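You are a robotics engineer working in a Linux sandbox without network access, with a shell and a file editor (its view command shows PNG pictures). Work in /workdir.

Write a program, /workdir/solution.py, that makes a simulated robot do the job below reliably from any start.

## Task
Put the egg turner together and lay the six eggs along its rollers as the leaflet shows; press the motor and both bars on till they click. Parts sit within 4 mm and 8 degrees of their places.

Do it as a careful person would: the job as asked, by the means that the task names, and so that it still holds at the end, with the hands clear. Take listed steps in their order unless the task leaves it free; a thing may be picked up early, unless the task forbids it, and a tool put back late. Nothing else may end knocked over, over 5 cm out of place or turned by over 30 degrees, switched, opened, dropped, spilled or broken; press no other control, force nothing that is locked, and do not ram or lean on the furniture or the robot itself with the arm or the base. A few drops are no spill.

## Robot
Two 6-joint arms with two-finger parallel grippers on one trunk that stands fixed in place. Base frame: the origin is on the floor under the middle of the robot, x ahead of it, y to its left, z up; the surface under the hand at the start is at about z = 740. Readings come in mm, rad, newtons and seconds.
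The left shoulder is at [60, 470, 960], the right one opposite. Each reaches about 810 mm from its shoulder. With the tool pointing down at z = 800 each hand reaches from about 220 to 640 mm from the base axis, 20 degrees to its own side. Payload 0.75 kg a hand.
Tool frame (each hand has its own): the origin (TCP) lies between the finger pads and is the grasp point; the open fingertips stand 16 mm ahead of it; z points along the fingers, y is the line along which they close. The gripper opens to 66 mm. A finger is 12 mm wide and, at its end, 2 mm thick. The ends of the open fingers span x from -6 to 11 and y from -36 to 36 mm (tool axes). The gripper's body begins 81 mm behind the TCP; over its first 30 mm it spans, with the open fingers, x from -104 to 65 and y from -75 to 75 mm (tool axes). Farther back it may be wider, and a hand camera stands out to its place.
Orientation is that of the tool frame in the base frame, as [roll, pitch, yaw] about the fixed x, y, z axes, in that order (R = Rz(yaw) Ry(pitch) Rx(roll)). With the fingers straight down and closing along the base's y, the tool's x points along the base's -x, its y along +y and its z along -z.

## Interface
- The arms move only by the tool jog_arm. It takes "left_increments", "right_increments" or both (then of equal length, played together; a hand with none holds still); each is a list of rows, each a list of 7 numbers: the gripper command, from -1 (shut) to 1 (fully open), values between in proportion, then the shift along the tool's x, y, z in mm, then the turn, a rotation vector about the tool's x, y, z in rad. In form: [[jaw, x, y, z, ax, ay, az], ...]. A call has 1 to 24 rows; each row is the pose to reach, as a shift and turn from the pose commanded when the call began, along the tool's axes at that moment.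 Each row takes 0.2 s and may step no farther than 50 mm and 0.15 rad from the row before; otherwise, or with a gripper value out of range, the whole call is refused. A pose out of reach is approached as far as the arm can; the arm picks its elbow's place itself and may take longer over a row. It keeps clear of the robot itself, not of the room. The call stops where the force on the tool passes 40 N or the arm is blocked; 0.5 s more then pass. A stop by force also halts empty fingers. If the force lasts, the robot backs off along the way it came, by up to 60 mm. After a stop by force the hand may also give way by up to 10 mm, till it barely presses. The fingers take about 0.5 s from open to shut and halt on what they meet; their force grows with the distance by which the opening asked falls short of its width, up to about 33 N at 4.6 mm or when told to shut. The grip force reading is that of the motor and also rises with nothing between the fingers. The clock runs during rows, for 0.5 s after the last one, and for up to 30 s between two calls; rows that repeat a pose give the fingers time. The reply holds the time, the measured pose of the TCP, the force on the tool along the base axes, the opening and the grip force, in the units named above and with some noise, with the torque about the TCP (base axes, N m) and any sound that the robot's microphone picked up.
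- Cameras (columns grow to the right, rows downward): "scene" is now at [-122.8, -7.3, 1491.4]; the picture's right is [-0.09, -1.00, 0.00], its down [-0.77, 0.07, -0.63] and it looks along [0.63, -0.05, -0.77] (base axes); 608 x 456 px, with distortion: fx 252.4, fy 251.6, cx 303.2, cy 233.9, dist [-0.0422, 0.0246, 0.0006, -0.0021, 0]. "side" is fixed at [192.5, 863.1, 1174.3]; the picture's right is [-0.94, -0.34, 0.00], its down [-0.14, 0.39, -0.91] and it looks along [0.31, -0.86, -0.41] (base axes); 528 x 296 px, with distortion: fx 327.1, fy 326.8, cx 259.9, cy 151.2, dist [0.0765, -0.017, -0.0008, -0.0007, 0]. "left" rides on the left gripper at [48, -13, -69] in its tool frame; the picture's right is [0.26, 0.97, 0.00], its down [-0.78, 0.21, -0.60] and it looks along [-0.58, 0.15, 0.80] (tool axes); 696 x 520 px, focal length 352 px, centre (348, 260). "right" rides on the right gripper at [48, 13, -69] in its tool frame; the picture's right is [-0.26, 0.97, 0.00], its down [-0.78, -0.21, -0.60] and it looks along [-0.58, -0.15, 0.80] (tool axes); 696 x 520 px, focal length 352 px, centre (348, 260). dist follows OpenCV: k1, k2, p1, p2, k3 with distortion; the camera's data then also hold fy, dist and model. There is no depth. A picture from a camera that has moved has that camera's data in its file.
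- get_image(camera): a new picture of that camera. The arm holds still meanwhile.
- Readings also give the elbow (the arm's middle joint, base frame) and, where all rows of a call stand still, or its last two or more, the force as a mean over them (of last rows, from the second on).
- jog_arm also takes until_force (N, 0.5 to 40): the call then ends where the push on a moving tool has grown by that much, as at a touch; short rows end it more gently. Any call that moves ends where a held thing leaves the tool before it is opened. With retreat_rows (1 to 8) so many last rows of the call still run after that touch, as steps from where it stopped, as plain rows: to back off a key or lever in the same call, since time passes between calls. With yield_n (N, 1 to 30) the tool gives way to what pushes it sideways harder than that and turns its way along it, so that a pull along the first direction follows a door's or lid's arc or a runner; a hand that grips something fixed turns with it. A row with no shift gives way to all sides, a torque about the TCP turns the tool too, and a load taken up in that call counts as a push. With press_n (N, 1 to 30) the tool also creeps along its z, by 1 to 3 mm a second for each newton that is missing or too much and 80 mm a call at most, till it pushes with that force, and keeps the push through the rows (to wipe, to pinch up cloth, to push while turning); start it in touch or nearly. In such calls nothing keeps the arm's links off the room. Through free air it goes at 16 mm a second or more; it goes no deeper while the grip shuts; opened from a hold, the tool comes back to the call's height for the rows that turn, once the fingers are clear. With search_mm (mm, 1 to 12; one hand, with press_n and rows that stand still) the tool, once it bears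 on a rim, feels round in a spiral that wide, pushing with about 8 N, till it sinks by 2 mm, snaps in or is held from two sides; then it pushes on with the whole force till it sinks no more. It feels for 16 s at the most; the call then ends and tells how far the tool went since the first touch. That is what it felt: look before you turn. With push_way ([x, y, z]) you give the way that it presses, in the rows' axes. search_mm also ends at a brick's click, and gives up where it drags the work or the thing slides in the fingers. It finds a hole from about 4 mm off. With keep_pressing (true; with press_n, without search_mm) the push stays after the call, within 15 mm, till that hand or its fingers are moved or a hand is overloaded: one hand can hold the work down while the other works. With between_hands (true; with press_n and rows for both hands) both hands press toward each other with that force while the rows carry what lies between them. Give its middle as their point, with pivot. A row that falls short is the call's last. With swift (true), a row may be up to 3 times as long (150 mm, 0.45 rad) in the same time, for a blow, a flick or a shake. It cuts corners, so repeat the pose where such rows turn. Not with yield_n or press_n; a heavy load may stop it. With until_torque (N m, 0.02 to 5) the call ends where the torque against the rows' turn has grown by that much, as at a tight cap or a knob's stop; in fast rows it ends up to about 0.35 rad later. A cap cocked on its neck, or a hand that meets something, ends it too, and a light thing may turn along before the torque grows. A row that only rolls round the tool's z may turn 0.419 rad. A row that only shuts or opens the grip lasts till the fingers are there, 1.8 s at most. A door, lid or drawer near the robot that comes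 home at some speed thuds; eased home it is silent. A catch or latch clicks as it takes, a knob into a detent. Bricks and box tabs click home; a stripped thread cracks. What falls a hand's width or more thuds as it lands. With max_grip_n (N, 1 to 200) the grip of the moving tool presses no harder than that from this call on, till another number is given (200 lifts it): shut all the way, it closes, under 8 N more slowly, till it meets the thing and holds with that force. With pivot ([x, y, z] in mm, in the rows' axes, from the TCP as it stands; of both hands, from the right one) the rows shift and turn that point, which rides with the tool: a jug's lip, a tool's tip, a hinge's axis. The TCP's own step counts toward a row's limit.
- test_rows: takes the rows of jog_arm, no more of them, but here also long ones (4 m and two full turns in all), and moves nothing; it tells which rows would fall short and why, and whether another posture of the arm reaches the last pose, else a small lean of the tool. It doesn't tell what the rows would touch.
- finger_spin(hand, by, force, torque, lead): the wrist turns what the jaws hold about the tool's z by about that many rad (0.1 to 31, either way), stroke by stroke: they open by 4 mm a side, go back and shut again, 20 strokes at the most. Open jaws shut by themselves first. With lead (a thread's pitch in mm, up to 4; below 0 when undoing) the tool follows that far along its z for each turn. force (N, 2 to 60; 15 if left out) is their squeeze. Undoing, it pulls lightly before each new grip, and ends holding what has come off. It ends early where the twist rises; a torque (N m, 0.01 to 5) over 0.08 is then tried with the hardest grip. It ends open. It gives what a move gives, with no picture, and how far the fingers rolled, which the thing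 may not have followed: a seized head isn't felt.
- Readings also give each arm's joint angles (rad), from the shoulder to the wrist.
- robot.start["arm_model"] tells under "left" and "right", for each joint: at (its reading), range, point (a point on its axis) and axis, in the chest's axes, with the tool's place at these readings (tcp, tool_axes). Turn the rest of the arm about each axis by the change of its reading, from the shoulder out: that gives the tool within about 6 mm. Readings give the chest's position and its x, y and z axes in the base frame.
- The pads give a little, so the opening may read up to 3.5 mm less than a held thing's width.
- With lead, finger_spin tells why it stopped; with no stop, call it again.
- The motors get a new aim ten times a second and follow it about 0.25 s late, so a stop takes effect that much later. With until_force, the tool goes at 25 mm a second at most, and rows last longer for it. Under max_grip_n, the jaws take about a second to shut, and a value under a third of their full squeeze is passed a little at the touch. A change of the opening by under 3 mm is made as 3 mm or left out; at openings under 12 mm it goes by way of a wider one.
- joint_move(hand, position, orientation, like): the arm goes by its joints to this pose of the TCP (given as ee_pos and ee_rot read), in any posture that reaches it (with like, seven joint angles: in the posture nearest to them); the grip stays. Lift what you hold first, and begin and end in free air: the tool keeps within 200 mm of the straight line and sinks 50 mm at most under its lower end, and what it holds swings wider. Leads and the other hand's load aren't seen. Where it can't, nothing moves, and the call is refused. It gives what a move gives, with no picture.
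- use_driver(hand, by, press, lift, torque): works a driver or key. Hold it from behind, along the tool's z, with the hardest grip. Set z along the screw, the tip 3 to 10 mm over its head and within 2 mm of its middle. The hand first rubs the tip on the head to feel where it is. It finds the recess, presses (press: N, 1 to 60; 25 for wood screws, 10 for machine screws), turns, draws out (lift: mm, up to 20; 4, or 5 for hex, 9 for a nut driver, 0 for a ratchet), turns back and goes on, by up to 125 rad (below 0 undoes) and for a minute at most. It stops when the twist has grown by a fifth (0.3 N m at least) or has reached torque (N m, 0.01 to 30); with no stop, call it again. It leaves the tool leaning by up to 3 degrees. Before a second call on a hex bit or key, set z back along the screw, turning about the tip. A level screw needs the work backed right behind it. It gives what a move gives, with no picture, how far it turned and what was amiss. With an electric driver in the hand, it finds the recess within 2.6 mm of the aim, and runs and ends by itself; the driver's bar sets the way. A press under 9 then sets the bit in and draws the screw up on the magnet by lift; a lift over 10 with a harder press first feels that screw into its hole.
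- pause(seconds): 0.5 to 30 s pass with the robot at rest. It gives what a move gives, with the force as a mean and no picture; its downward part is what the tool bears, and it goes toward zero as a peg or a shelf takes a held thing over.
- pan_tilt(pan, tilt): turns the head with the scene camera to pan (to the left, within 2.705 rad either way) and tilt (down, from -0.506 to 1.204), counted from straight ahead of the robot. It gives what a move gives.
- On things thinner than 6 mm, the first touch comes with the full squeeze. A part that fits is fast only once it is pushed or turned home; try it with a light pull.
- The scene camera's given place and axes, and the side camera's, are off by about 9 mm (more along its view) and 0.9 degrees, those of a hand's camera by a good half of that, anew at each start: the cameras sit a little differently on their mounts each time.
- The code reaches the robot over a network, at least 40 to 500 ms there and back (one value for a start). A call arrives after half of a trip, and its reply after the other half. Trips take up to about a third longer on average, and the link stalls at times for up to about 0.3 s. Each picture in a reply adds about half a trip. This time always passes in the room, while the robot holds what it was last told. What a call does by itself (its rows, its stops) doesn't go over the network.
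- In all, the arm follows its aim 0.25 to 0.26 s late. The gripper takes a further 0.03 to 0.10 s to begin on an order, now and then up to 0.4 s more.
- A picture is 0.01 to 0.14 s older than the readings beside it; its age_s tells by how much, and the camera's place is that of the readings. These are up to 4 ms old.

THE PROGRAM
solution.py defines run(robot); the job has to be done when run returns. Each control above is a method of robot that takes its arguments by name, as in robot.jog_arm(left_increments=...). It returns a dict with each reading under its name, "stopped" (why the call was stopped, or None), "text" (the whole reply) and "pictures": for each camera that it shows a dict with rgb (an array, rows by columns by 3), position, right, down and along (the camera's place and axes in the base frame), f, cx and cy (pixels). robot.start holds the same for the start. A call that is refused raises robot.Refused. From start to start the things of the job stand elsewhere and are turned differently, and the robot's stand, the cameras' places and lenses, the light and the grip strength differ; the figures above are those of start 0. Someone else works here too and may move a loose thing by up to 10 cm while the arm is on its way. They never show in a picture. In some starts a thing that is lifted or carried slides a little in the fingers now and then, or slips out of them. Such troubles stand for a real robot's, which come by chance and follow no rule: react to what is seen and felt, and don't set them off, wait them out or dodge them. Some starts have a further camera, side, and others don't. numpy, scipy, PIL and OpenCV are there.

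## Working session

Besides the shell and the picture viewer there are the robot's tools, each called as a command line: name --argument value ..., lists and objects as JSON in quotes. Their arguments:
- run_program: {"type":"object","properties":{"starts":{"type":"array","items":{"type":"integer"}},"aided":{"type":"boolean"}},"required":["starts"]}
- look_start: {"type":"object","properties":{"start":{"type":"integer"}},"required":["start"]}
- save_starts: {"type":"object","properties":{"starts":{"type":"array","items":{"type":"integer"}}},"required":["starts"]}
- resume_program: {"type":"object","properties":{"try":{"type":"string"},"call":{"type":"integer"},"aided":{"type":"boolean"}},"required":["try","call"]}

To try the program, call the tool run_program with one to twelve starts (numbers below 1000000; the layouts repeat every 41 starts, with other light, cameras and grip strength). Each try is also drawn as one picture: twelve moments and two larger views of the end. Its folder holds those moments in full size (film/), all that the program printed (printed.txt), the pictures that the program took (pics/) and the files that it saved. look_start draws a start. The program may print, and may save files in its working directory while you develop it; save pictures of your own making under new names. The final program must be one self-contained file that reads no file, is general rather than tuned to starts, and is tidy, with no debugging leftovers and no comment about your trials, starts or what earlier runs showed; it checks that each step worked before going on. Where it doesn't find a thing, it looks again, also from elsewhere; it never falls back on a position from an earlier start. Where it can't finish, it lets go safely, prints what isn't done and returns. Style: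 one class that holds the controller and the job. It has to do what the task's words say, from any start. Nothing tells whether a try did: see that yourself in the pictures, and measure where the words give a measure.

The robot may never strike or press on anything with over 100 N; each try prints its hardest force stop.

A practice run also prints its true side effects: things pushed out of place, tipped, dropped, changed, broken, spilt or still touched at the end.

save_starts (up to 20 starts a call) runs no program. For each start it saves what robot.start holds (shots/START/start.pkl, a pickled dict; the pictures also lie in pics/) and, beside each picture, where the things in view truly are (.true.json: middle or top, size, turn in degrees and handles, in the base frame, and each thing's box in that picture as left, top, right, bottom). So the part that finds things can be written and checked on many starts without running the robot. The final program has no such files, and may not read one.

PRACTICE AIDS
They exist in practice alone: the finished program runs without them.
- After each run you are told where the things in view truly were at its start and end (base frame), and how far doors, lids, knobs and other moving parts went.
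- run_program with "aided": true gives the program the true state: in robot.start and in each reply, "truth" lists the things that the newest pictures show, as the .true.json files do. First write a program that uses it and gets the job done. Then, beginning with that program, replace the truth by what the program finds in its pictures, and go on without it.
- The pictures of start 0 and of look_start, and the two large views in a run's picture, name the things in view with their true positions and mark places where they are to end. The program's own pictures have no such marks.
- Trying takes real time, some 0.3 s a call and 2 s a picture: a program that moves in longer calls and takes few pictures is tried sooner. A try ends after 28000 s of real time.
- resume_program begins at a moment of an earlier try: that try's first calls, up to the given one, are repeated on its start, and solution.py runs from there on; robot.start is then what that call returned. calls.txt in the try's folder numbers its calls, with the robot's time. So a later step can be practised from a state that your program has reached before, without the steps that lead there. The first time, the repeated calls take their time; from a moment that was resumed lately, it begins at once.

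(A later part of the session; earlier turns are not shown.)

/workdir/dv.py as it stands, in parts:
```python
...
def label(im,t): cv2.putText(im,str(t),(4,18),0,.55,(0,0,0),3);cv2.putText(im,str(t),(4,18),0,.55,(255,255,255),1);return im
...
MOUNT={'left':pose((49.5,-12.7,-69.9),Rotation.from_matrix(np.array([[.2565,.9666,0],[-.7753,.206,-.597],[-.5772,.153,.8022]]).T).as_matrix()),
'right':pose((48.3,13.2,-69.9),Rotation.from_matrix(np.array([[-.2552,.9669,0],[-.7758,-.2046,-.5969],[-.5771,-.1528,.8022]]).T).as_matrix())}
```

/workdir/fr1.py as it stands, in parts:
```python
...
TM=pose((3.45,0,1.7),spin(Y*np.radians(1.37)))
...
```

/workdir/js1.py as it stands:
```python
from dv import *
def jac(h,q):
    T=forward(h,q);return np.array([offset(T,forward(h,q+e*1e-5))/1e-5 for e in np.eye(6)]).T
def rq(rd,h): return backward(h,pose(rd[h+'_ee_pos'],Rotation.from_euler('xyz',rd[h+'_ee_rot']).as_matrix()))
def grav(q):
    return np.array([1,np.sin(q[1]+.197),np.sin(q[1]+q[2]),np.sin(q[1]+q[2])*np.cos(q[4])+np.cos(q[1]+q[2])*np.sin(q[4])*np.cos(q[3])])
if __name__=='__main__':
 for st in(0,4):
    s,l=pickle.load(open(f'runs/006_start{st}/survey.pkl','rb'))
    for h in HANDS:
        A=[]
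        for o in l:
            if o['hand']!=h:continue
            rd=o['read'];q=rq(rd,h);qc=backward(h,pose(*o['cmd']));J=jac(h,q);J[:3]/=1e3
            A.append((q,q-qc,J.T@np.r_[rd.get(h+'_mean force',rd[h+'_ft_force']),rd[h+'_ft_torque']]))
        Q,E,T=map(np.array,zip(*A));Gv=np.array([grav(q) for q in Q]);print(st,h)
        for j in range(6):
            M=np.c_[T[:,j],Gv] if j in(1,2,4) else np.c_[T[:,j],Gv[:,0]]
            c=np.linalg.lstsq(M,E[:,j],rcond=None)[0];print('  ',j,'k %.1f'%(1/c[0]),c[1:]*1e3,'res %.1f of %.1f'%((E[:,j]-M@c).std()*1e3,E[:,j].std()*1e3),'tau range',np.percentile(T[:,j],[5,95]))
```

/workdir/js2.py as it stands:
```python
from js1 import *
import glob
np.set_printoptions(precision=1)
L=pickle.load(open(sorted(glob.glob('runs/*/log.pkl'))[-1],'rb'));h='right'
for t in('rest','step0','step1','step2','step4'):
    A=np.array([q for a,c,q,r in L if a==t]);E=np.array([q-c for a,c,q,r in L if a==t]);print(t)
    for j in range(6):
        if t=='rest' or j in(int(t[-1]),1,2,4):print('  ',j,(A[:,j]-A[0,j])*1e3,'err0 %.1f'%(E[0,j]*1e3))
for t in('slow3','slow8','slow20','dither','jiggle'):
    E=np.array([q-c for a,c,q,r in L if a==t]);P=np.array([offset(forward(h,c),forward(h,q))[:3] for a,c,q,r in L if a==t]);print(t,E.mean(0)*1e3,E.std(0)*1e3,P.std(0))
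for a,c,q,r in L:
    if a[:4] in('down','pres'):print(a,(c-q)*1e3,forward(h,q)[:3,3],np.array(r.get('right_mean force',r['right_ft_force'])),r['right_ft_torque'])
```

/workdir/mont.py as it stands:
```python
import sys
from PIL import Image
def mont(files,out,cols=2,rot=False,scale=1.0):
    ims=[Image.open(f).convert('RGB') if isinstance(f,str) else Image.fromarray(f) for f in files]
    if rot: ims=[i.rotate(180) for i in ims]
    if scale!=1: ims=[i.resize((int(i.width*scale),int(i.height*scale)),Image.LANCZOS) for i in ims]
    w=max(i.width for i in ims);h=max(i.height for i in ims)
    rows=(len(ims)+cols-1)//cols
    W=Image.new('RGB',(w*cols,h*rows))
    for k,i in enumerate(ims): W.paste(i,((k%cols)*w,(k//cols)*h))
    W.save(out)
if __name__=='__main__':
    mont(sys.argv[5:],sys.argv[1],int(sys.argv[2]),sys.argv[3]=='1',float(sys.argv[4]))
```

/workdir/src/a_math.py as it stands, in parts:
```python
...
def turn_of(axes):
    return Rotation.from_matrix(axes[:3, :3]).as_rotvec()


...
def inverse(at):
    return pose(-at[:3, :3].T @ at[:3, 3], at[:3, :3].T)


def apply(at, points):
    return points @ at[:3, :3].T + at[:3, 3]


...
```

run_program --starts '[0]'

```text
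start 0: the program crashed; ended at 391 s after 200 calls; force stops 0; side effects: none; picture: runs/009_start0/film.png
truly, at the start (base frame, mm): egg roller middle [443.0, 347.0, 768.0], turned -90.0 degrees; egg roller middle [443.0, 299.0, 768.0], turned -90.0 degrees; egg roller middle [443.0, 251.0, 768.0], turned -90.0 degrees; egg roller middle [443.0, 203.0, 768.0], turned -90.0 degrees; idler gear middle [647.0, 330.0, 753.0], turned 36.0 degrees; idler gear middle [549.0, 427.0, 753.0], turned 37.0 degrees; idler gear middle [603.0, 415.0, 753.0], turned -67.0 degrees; dial thermometer middle [387.0, -300.0, 758.0], turned 163.0 degrees; pullet egg middle [469.0, -204.0, 768.0], turned -90.0 degrees; pullet egg middle [634.0, -286.0, 760.0], turned 170.0 degrees; pullet egg middle [527.0, -336.0, 767.0], turned 108.0 degrees; pullet egg middle [689.0, -367.0, 760.0], turned 3.0 degrees; pullet egg middle [670.0, -171.0, 759.0], turned 152.0 degrees; pullet egg middle [533.0, -462.0, 760.0], turned -1.0 degrees; turner motor middle [337.0, -447.0, 761.0], turned 148.0 degrees; wide gear bar middle [306.0, 0.0, 747.0], turned -92.0 degrees
truly, at the end (base frame, mm): egg roller middle [443.0, 347.0, 768.0], turned -90.0 degrees; egg roller middle [443.0, 299.0, 768.0], turned -90.0 degrees; egg roller middle [443.0, 251.0, 768.0], turned -90.0 degrees; egg roller middle [443.0, 203.0, 768.0], turned -90.0 degrees; idler gear middle [647.0, 330.0, 753.0], turned 36.0 degrees; idler gear middle [549.0, 427.0, 753.0], turned 37.0 degrees; idler gear middle [603.0, 415.0, 753.0], turned -67.0 degrees; dial thermometer middle [387.0, -300.0, 758.0], turned 163.0 degrees; pullet egg middle [469.0, -204.0, 768.0], turned -90.0 degrees; pullet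 egg middle [634.0, -286.0, 760.0], turned 170.0 degrees; pullet egg middle [527.0, -336.0, 767.0], turned 108.0 degrees; pullet egg middle [689.0, -367.0, 760.0], turned 3.0 degrees; pullet egg middle [670.0, -171.0, 759.0], turned 152.0 degrees; pullet egg middle [533.0, -462.0, 760.0], turned -1.0 degrees; turner motor middle [337.0, -447.0, 761.0], turned 148.0 degrees; wide gear bar middle [306.0, 0.0, 747.0], turned -92.0 degrees
Traceback (most recent call last):
  File "solution.py", line 7, in run
    try:run2(robot)
        ~~~~^^^^^^^
  File "solution.py", line 37, in run2
    z=forward(h,log[-1][2])[2,3];qr=play(line(backward(h,shifted(forward(h,S.q),(0,0,-4))),3),'down')
                                    ~~~~^^^^^^^^^^^^^^^^^^^^^^^^^^^^^^^^^^^^^^^^^^^^^^^^^^^^^^^^^^^^^
  File "solution.py", line 15, in play
    r=robot.jog_arm(right_increments=np.round(rows,6).tolist(),**k);S.q=Q[-1].copy();log.append((tag,S.q,rq(r,h),{a:b for a,b in r.items() if a!='pictures'}))
Refused: row 1 steps farther than a row can; nothing moved
```

```bash
cd /workdir && python js2.py
```

```text
rest
   0 [0.  0.  0.3 0.6 0.8 0.9] err0 -2.2
   1 [ 0.   0.4 -0.1  0.3  1.4  1.7] err0 6.7
   2 [ 0.  -1.  -0.1 -1.1 -3.5 -3.9] err0 10.1
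   3 [ 0.   0.  -0.7 -0.8 -0.9 -0.9] err0 3.1
   4 [ 0.   0.6 -1.6 -1.   0.2  0.4] err0 6.3
   5 [ 0.  -0.  -0.4 -0.1  0.1  0.2] err0 0.0
step0
   0 [ 0.   2.3  2.2  2.4  3.5  4.9  7.1  7.2  7.2  8.7  9.1  9.3 10.3 12.1] err0 -3.4
   1 [ 0.  -0.9 -0.1 -0.   0.7  0.2  1.5  1.8  2.   1.8  2.5  2.3  1.8  3.4] err0 9.6
   2 [ 0.   2.   0.8  1.7  1.1  2.5  0.4 -0.  -2.6 -2.1 -2.9 -2.3 -2.1 -3.9] err0 5.2
   4 [ 0.  -1.1  1.1  0.1  0.   0.1  2.7  2.9  9.9  7.8  6.1  5.7  6.   8. ] err0 -0.8
step1
   1 [ 0.   8.1  8.3  9.6 11.6 12.6 20.4 20.6 22.  23.6 26.3 26.4 29.5 29.3] err0 -0.6
   2 [ 0.  -0.7  0.2 -1.  -1.9  3.2 -1.1 -1.6 -0.8 -2.4 -2.6 -2.5 -2.8  0.2] err0 7.8
   4 [0.  6.3 5.1 3.9 2.7 1.6 7.9 8.1 5.4 5.9 5.2 5.  5.9 3.2] err0 -3.8
step2
   1 [0.  0.8 0.5 1.8 2.3 2.4 3.6 3.1 3.1 4.3 4.1 4.1 3.  3.8] err0 4.9
   2 [ 0.   3.3  4.9  5.9  5.6  6.2 13.7 22.7 24.3 22.2 23.2 26.  32.2 30.9] err0 1.5
   4 [ 0.   2.1  0.8  8.8  9.5  8.8  3.8 -3.5 -5.1 -2.3  3.6  2.7 -1.2  1.2] err0 -1.8
step4
   1 [ 0.  -0.3  0.   0.2  1.3  2.4  1.5  2.6  2.5  2.2  2.4  1.7  2.4  2.1] err0 8.6
   2 [ 0.   0.7 -0.3 -0.2 -1.8 -0.3  2.7  0.3  0.8  2.3  2.1  3.3  2.5  3.9] err0 8.3
   4 [ 0.  16.6 17.3 17.  19.4 17.5 18.3 22.1 21.7 20.6 21.5 20.9 23.3 22.2] err0 -10.1
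slow3 [-6.1  2.8  4.7  3.1 -4.4 -8.9] [1.6 3.5 5.8 2.  4.1 3. ] [0.8 0.9 1. ]
slow8 [-5.   1.4  9.6  3.8 -5.6 -5.3] [1.6 1.2 2.3 2.8 1.8 2.9] [0.7 0.5 1.1]
slow20 [-5.9  3.9 10.2  5.9 -1.  -7.1] [1.  1.8 2.9 1.7 2.4 3.7] [0.7 0.5 1.2]
dither [-4.  27.9 10.5  4.9 -0.7 -3.4] [0.7 8.  2.8 2.1 4.3 2.9] [0.6 0.6 5.1]
jiggle [-4.7  7.3  7.   5.4  1.1 -4.8] [0.9 2.7 3.2 2.4 2.2 3.8] [0.3 0.6 1.2]
down [ 5.4  1.   5.4 -2.3 -7.9  8. ] [ 280.6 -561.4  787. ] [ 1.5 -0.9  3. ] [0.02, 0.15, 0.03]
down [ 7.3  0.6  4.  -2.3 -6.2 10. ] [ 280.1 -561.7  782.7] [ 1.5 -0.3  2.8] [0.0, 0.14, 0.04]
down [ 7.2 -2.3  4.9 -1.6 -5.1  9.2] [ 280.2 -561.8  778.1] [ 1.3 -0.7  2.2] [0.01, 0.16, 0.05]
down [ 7.8 -0.9  4.8 -1.6 -6.4  9.9] [ 280.1 -561.9  774.4] [ 1.2 -0.1  2.9] [0.06, 0.14, 0.03]
down [ 7.3 -0.3  3.8 -1.7 -6.   9.5] [ 279.9 -561.7  770.4] [ 1.6 -0.3  2.3] [0.02, 0.17, 0.01]
down [ 7.1 -3.7  3.2 -5.5 -3.7 11.7] [ 279.6 -561.2  765.5] [-1.4  0.5  2.4] [0.02, 0.13, 0.04]
down [ 3.9 -2.   3.3 -5.7 -5.5 10.7] [ 279.9 -560.5  761.9] [ 0.  -0.3  2.7] [-0.02, 0.13, 0.05]
down [ 4.  -5.6  2.2 -6.  -0.7  9.2] [ 279.6 -560.4  756.9] [ 0.  -0.4  2.2] [0.01, 0.15, 0.02]
down [  4.9   8.3   1.2  -6.  -13.6  10.1] [ 279.3 -560.5  756.1] [-4.   0.9 22.7] [0.1, 0.44, 0.0]
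press(0, 0, -4) [ 4.7 11.3  0.2 -4.2 -8.4  8. ] [ 279.3 -560.6  756. ] [-1.8  1.9 29.3] [0.1, 0.5, -0.02]
press(0, 0, -8) [ 2.1 13.4  2.2  3.2 -9.9 -1.5] [ 279.3 -560.5  756. ] [-3.   0.8 29.7] [0.07, 0.36, -0.03]
press(0, 0, -14) [  3.7  17.2   4.9  -2.  -11.4   4.9] [ 279.3 -560.5  756.1] [-4.6  1.  29.9] [-0.06, 0.12, 0.0]
press(3, 0, -14) [  5.4  15.9  -0.7  -3.1 -15.4   8. ] [ 279.3 -560.6  756. ] [-4.3  1.9 30.9] [0.1, 0.58, 0.0]
press(0, 3, -14) [ 6.  17.9  5.4 -1.7 -5.5  7.6] [ 279.3 -560.5  756. ] [-2.7  0.1 33.7] [-0.02, 0.28, 0.02]
press(-3, 0, -14) [ 3.8 18.9  7.7 -5.2 -1.3  7.8] [ 279.2 -560.5  756. ] [ 1.9  0.8 30.8] [-0.01, 0.15, 0.0]
press(0, -3, -14) [ -0.5  17.    2.2   3.8 -12.6  -4.1] [ 279.3 -560.5  756.1] [-0.8  3.1 26.4] [0.13, 0.37, -0.04]
press(0, 0, -20) [ 3.5 21.   5.4 -1.6 -7.9  5.6] [ 279.3 -560.5  756. ] [-0.4 -0.1 33.1] [0.04, 0.46, 0.0]
press(0, 0, -10) [  3.3  14.8   3.3  -2.  -11.3   5.7] [ 279.3 -560.4  756.1] [-4.2  2.5 28.2] [-0.03, 0.14, 0.04]
press(0, 0, -4) [  1.7  11.5   0.7   3.2 -10.2  -0.7] [ 279.3 -560.4  756.1] [-5.3  2.6 24.7] [0.0, 0.09, -0.02]
down [ 2.7  3.7 -5.5  1.2 -0.3 -7.6] [ 289.6 -212.1  786.1] [ 0.1 -0.1  1.2] [-0.08, -0.03, -0.06]
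down [ -0.2   4.8  -5.7 -65.6  -3.   58.5] [ 288.5 -212.4  782. ] [-2.1 -2.2  1.8] [-0.06, -0.01, -0.08]
down [ -0.5   1.6  -4.7 -62.3  -2.6  56.5] [ 288.5 -212.4  777.2] [-1.9 -0.6  0.8] [-0.05, -0.09, -0.12]
down [ 1.2 -2.5 -5.5 -8.5  2.1  2.1] [ 288.  -212.5  771.9] [-0.7 -2.2  1. ] [-0.02, 0.01, -0.05]
down [ -0.4   0.7  -3.9 -42.3   4.7  37.4] [ 287.8 -211.5  769. ] [-0.2 -1.2  1.3] [0.07, 0.11, 0.04]
down [ -0.5  -2.5  -5.5  26.8   4.4 -34.3] [ 287.2 -211.6  764. ] [-0.7 -0.8  2. ] [0.04, 0.18, 0.0]
down [ 1.1  1.5 -6.4 -2.2  8.   1.7] [ 287.1 -212.2  760.8] [-1.4 -2.5  1.8] [0.0, 0.13, 0.03]
```

```bash
cd /workdir
python - <<'E'
from dv import *
S=pickle.load(open('s2.pkl','rb'))
ims=[label(cv2.resize((255*(S[i]['pic']['rgb']/255.)**.8).astype(np.uint8),None,fx=.55,fy=.55,interpolation=cv2.INTER_AREA),i) for i in (0,1,2,3,4,6,19,21,23,26,28,40,42,44,46,48,50,52,54,56,58,61,63,65,68)]
mont(ims,'v/a.png',5)
E
```

```text
(no output)
```

View /workdir/v/a.png

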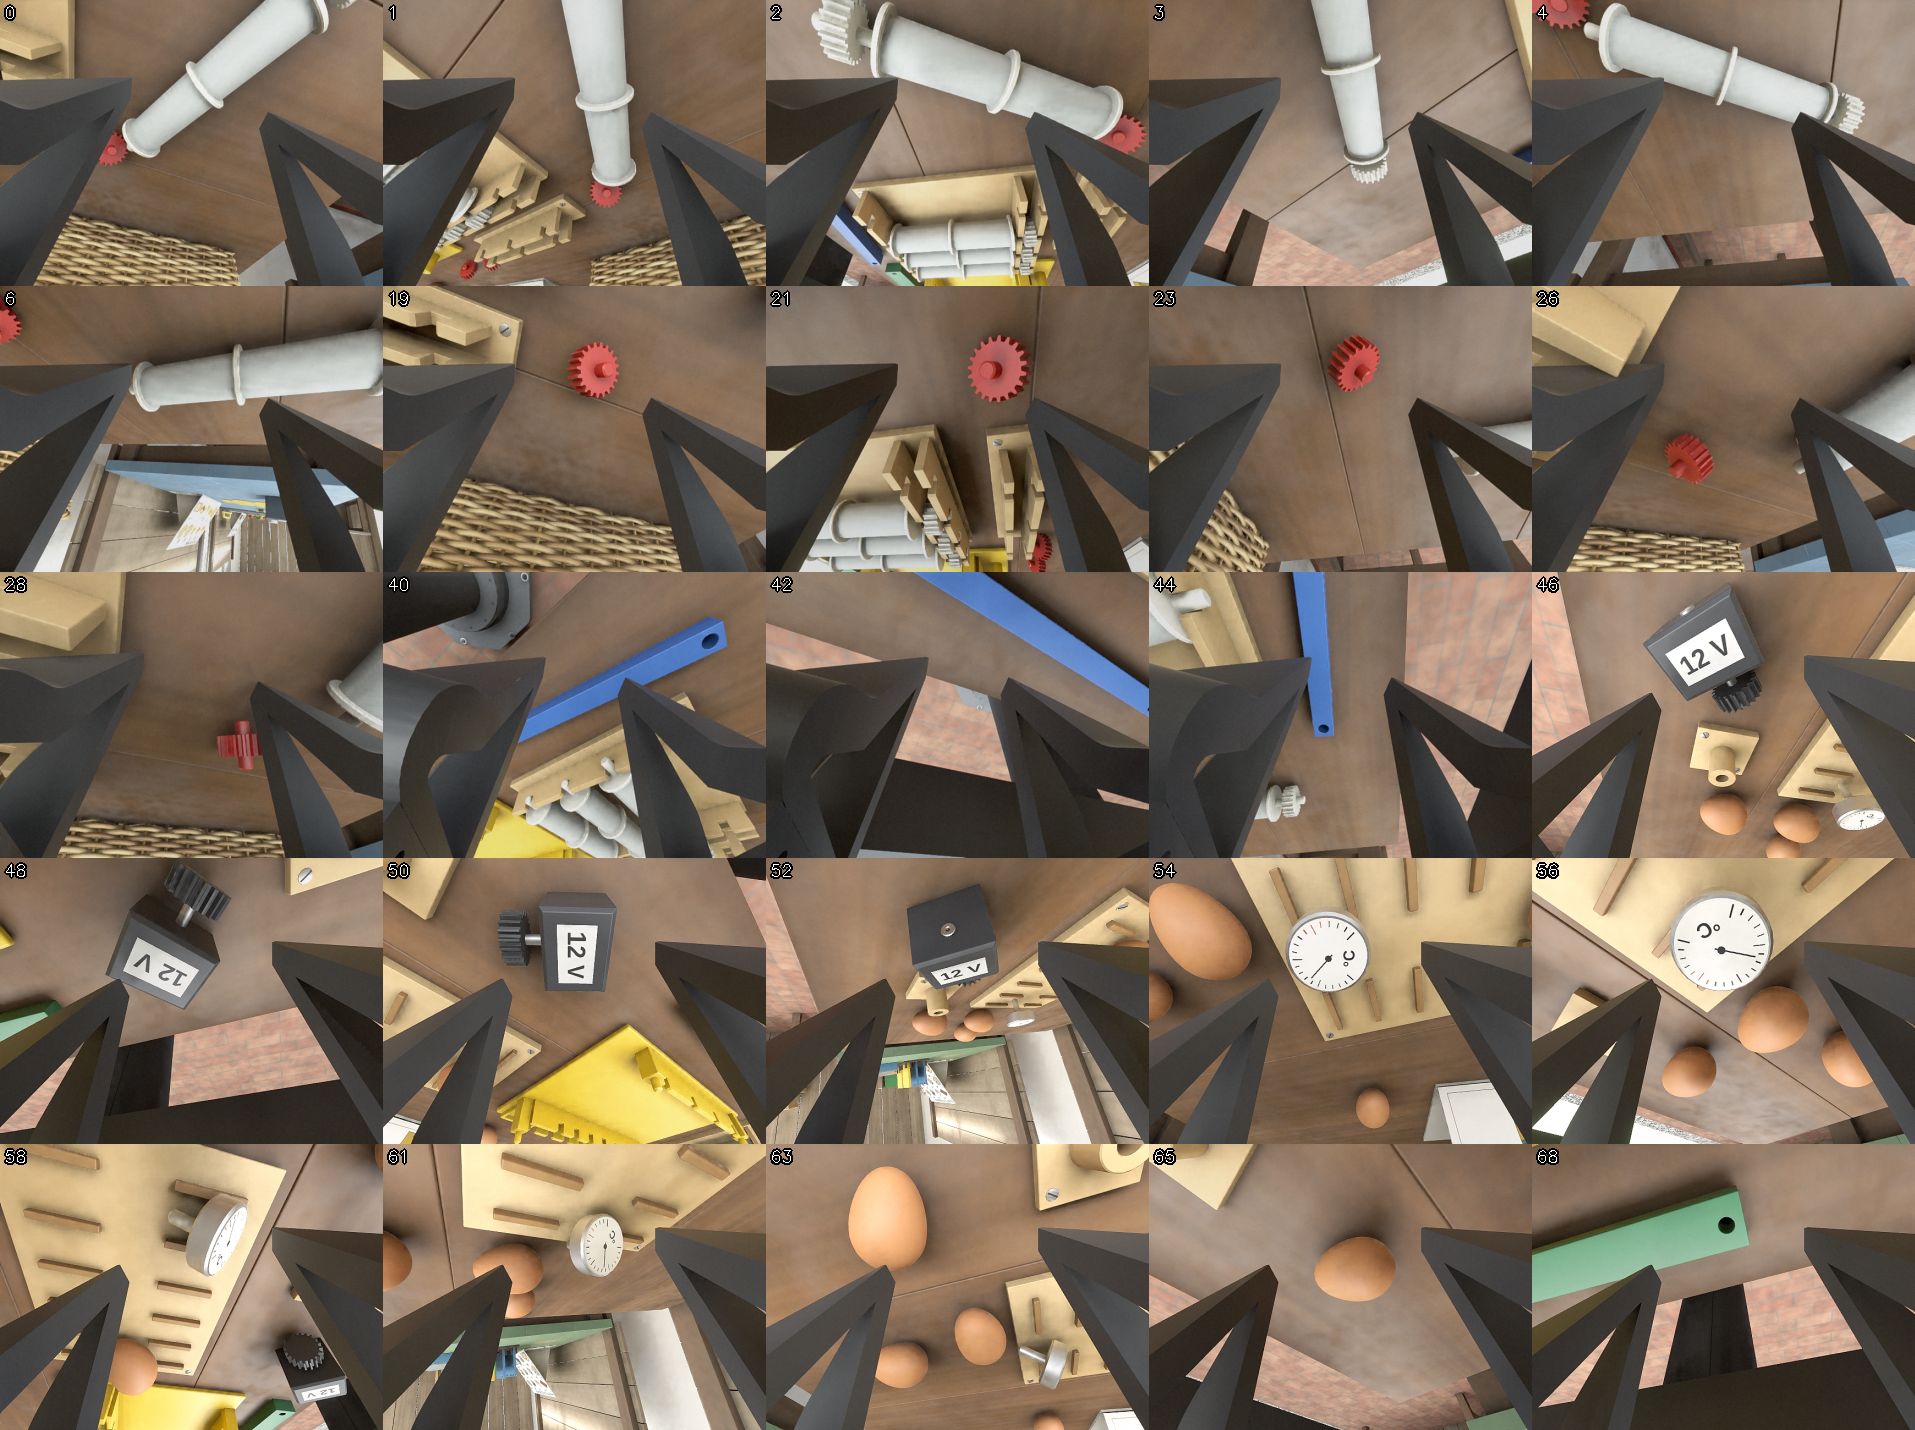

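```bash
cd /workdir && python - <<'E'
from fr1 import *
g=Record(**fg);y=g.y0;ya=y+(g.yi+g.yj)/2*(16-g.za)/54
c=np.array([(g.x0,y,16),(g.x1,y,16),(g.x0,y+g.t0,16),(g.x1,y+g.t0,16),(g.x2,y+g.yi,-38),(g.x3,y+g.yj,-38),(g.x2,y+g.t1,-38),(g.x3,y+g.t1,-38),(g.xa,ya,g.za),(g.xb,y+g.yi,-38),(g.xc,y+g.yj,-38)])
print(apply(inverse(TM),c)+[-1.88,0,.93])
for h in HANDS:print(turn_of(MOUNT[h]).round(4).tolist())
# leaflet top view -> frame coordinates
S=pickle.load(open('s2.pkl','rb'));im=S[72]['pic']['rgb'];cv2.imwrite('v/a.png',cv2.resize(S[71]['pic']['rgb'][80:330,30:330,::-1],None,fx=4,fy=4,interpolation=cv2.INTER_CUBIC))
E
cp v/a.png v/b.png; python - <<'E'
import sys;sys.path.insert(0,'/workdir')
import pickle,cv2,numpy as np
s,l=pickle.load(open('/workdir/runs/006_start0/survey.pkl','rb'))
S=pickle.load(open('/workdir/s2.pkl','rb'))
a=cv2.imread('/workdir/v/b.png');b=cv2.resize(S[72]['pic']['rgb'][0:250,0:260,::-1],None,fx=4,fy=4,interpolation=cv2.INTER_CUBIC)
cv2.imwrite('/workdir/v/a.png',np.hstack([a[:,:1100],b[:,:1000]])[::1,::1])
E
```

```text
[[ -1.5   -0.02  15.24]
 [  8.52  -0.02  15.48]
 [ -1.5    1.54  15.24]
 [  8.52   1.54  15.48]
 [-20.88   5.37 -39.24]
 [ 18.88   5.56 -38.28]
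 [-20.88  25.97 -39.24]
 [ 18.88  25.97 -38.28]
 [  2.22   1.76  -2.22]
 [-10.88   5.37 -39.  ]
 [  9.26   5.56 -38.51]]
[-0.5442, -0.4188, 1.2636]
[-0.4484, -0.5826, 1.7584]
```

View /workdir/v/a.png

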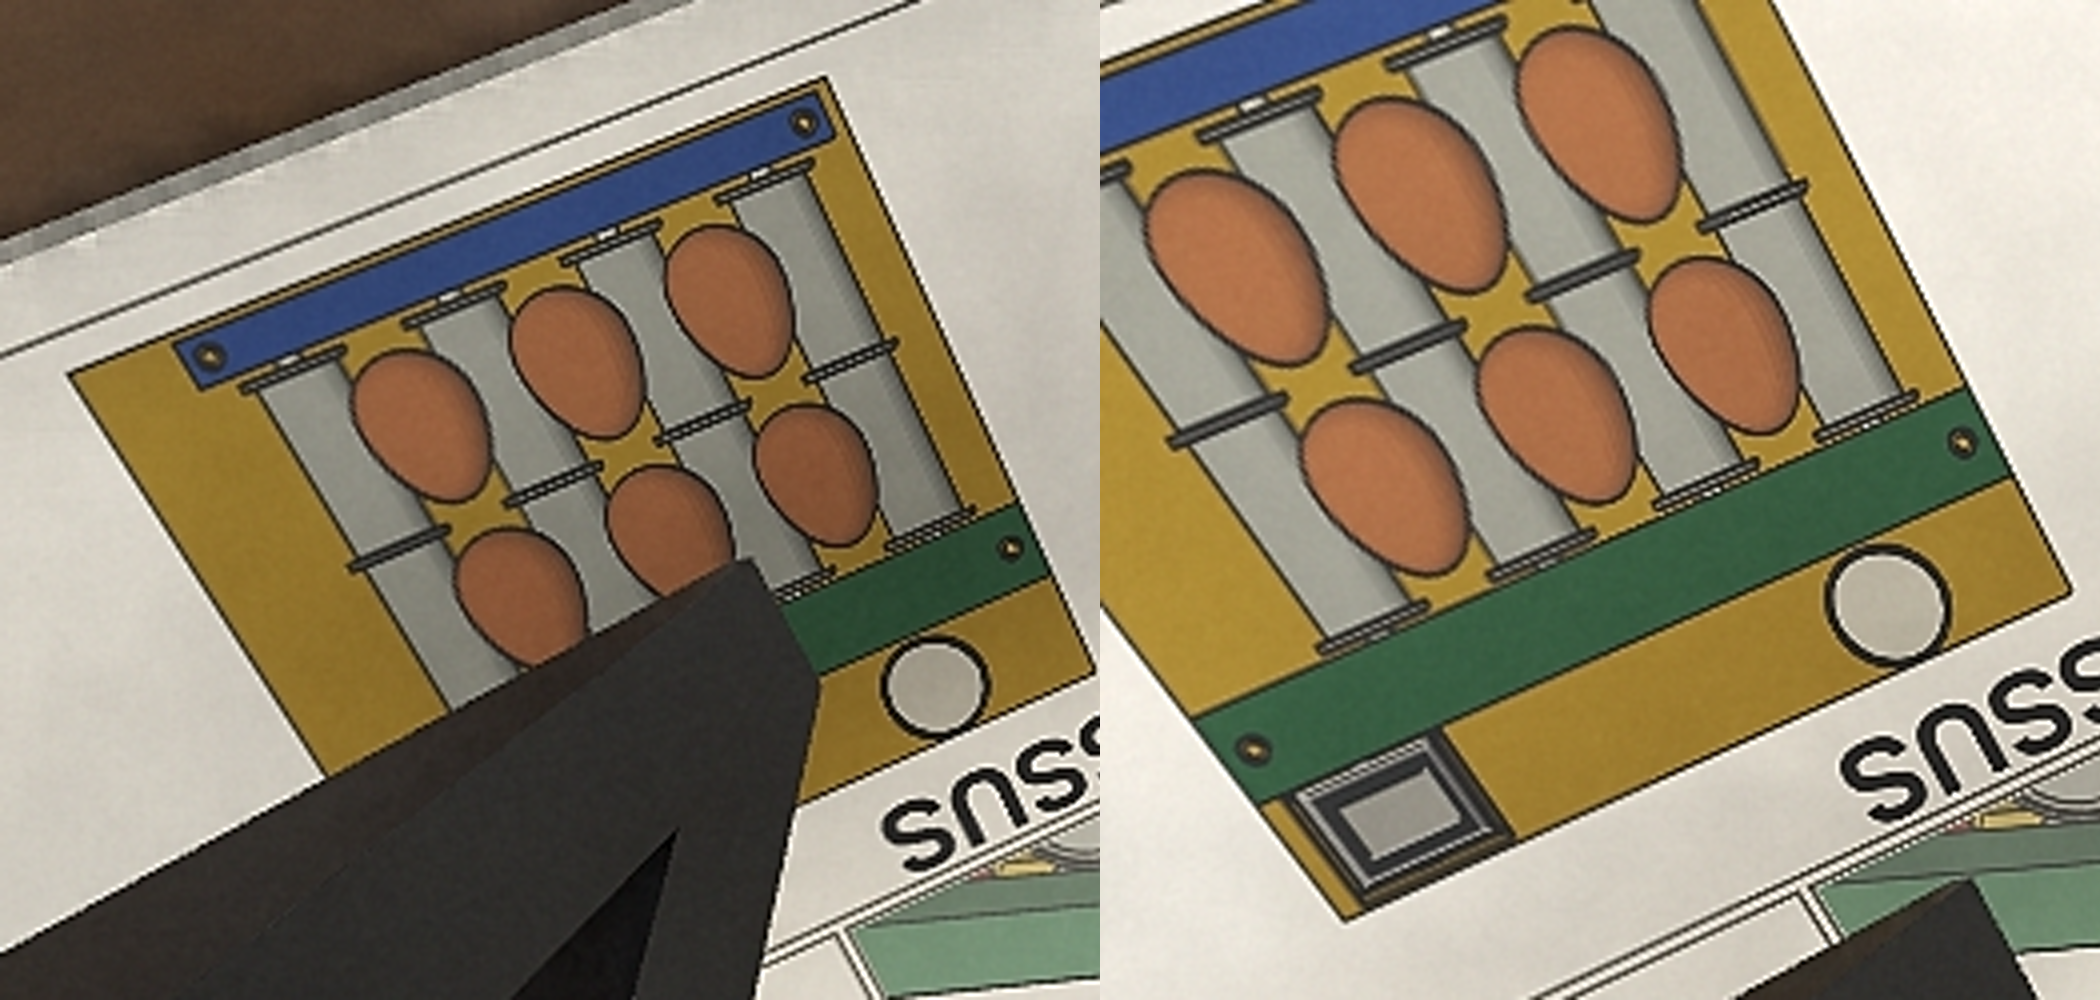

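```bash
cd /workdir && python - <<'E'
import cv2,numpy as np
im=cv2.imread('v/a.png');s=4
src=np.array([(68,374),(826,77),(1094,671),(209,357),(804,123),(1010,548)],float);dst=np.array([(-115,-132),(-115,132),(115,132),(-104.2,-91.2),(-104.2,119.2),(58.4,122.2)])
H=cv2.findHomography(src,dst)[0];f=lambda H,p:cv2.perspectiveTransform(np.array([p],float),H)[0]
print(f(H,src)-dst);m=f(H,[(850,361),(400,549)]);print(m)
src2=np.array([(1346,921),(2070,594),(1253,750),(1962,442),(1754,206),(1228,420)],float);dst2=np.array([(115,-132),(115,132),(58.4,-122.2),(58.4,122.2),(m[0,0],98),(m[1,0],-70)])
H2=cv2.findHomography(src2,dst2)[0];print(f(H2,src2)-dst2)
A=np.array([[s,0,120*s],[0,-s,135*s],[0,0,1.]]);o=[]
for h in(H,H2):
    w=cv2.warpPerspective(im,A@h,(240*s,270*s),flags=cv2.INTER_CUBIC)
    for x in range(-120,120,10):w[::5,(x+120)*s]=(255,0,0) if x else (0,0,255)
    o.append(w[:760] if 0 else w)
cv2.imwrite('v/a.png',np.hstack(o))
E
```

```text
[[ 0.01949713 -0.07219387]
 [-0.05312947  0.24364073]
 [ 0.03407852 -0.06403046]
 [-0.02534089  0.09938103]
 [ 0.07315374 -0.30478747]
 [-0.0482514   0.09798699]]
[[-25.81180247  98.32263859]
 [-24.76785514 -69.56916531]]
[[ 0.13637918  0.10733496]
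 [ 0.30836125 -0.18411952]
 [-0.18289238 -0.02325696]
 [-0.56764084  0.15456799]
 [ 0.27279488  0.07637716]
 [ 0.03300197 -0.13090362]]
```

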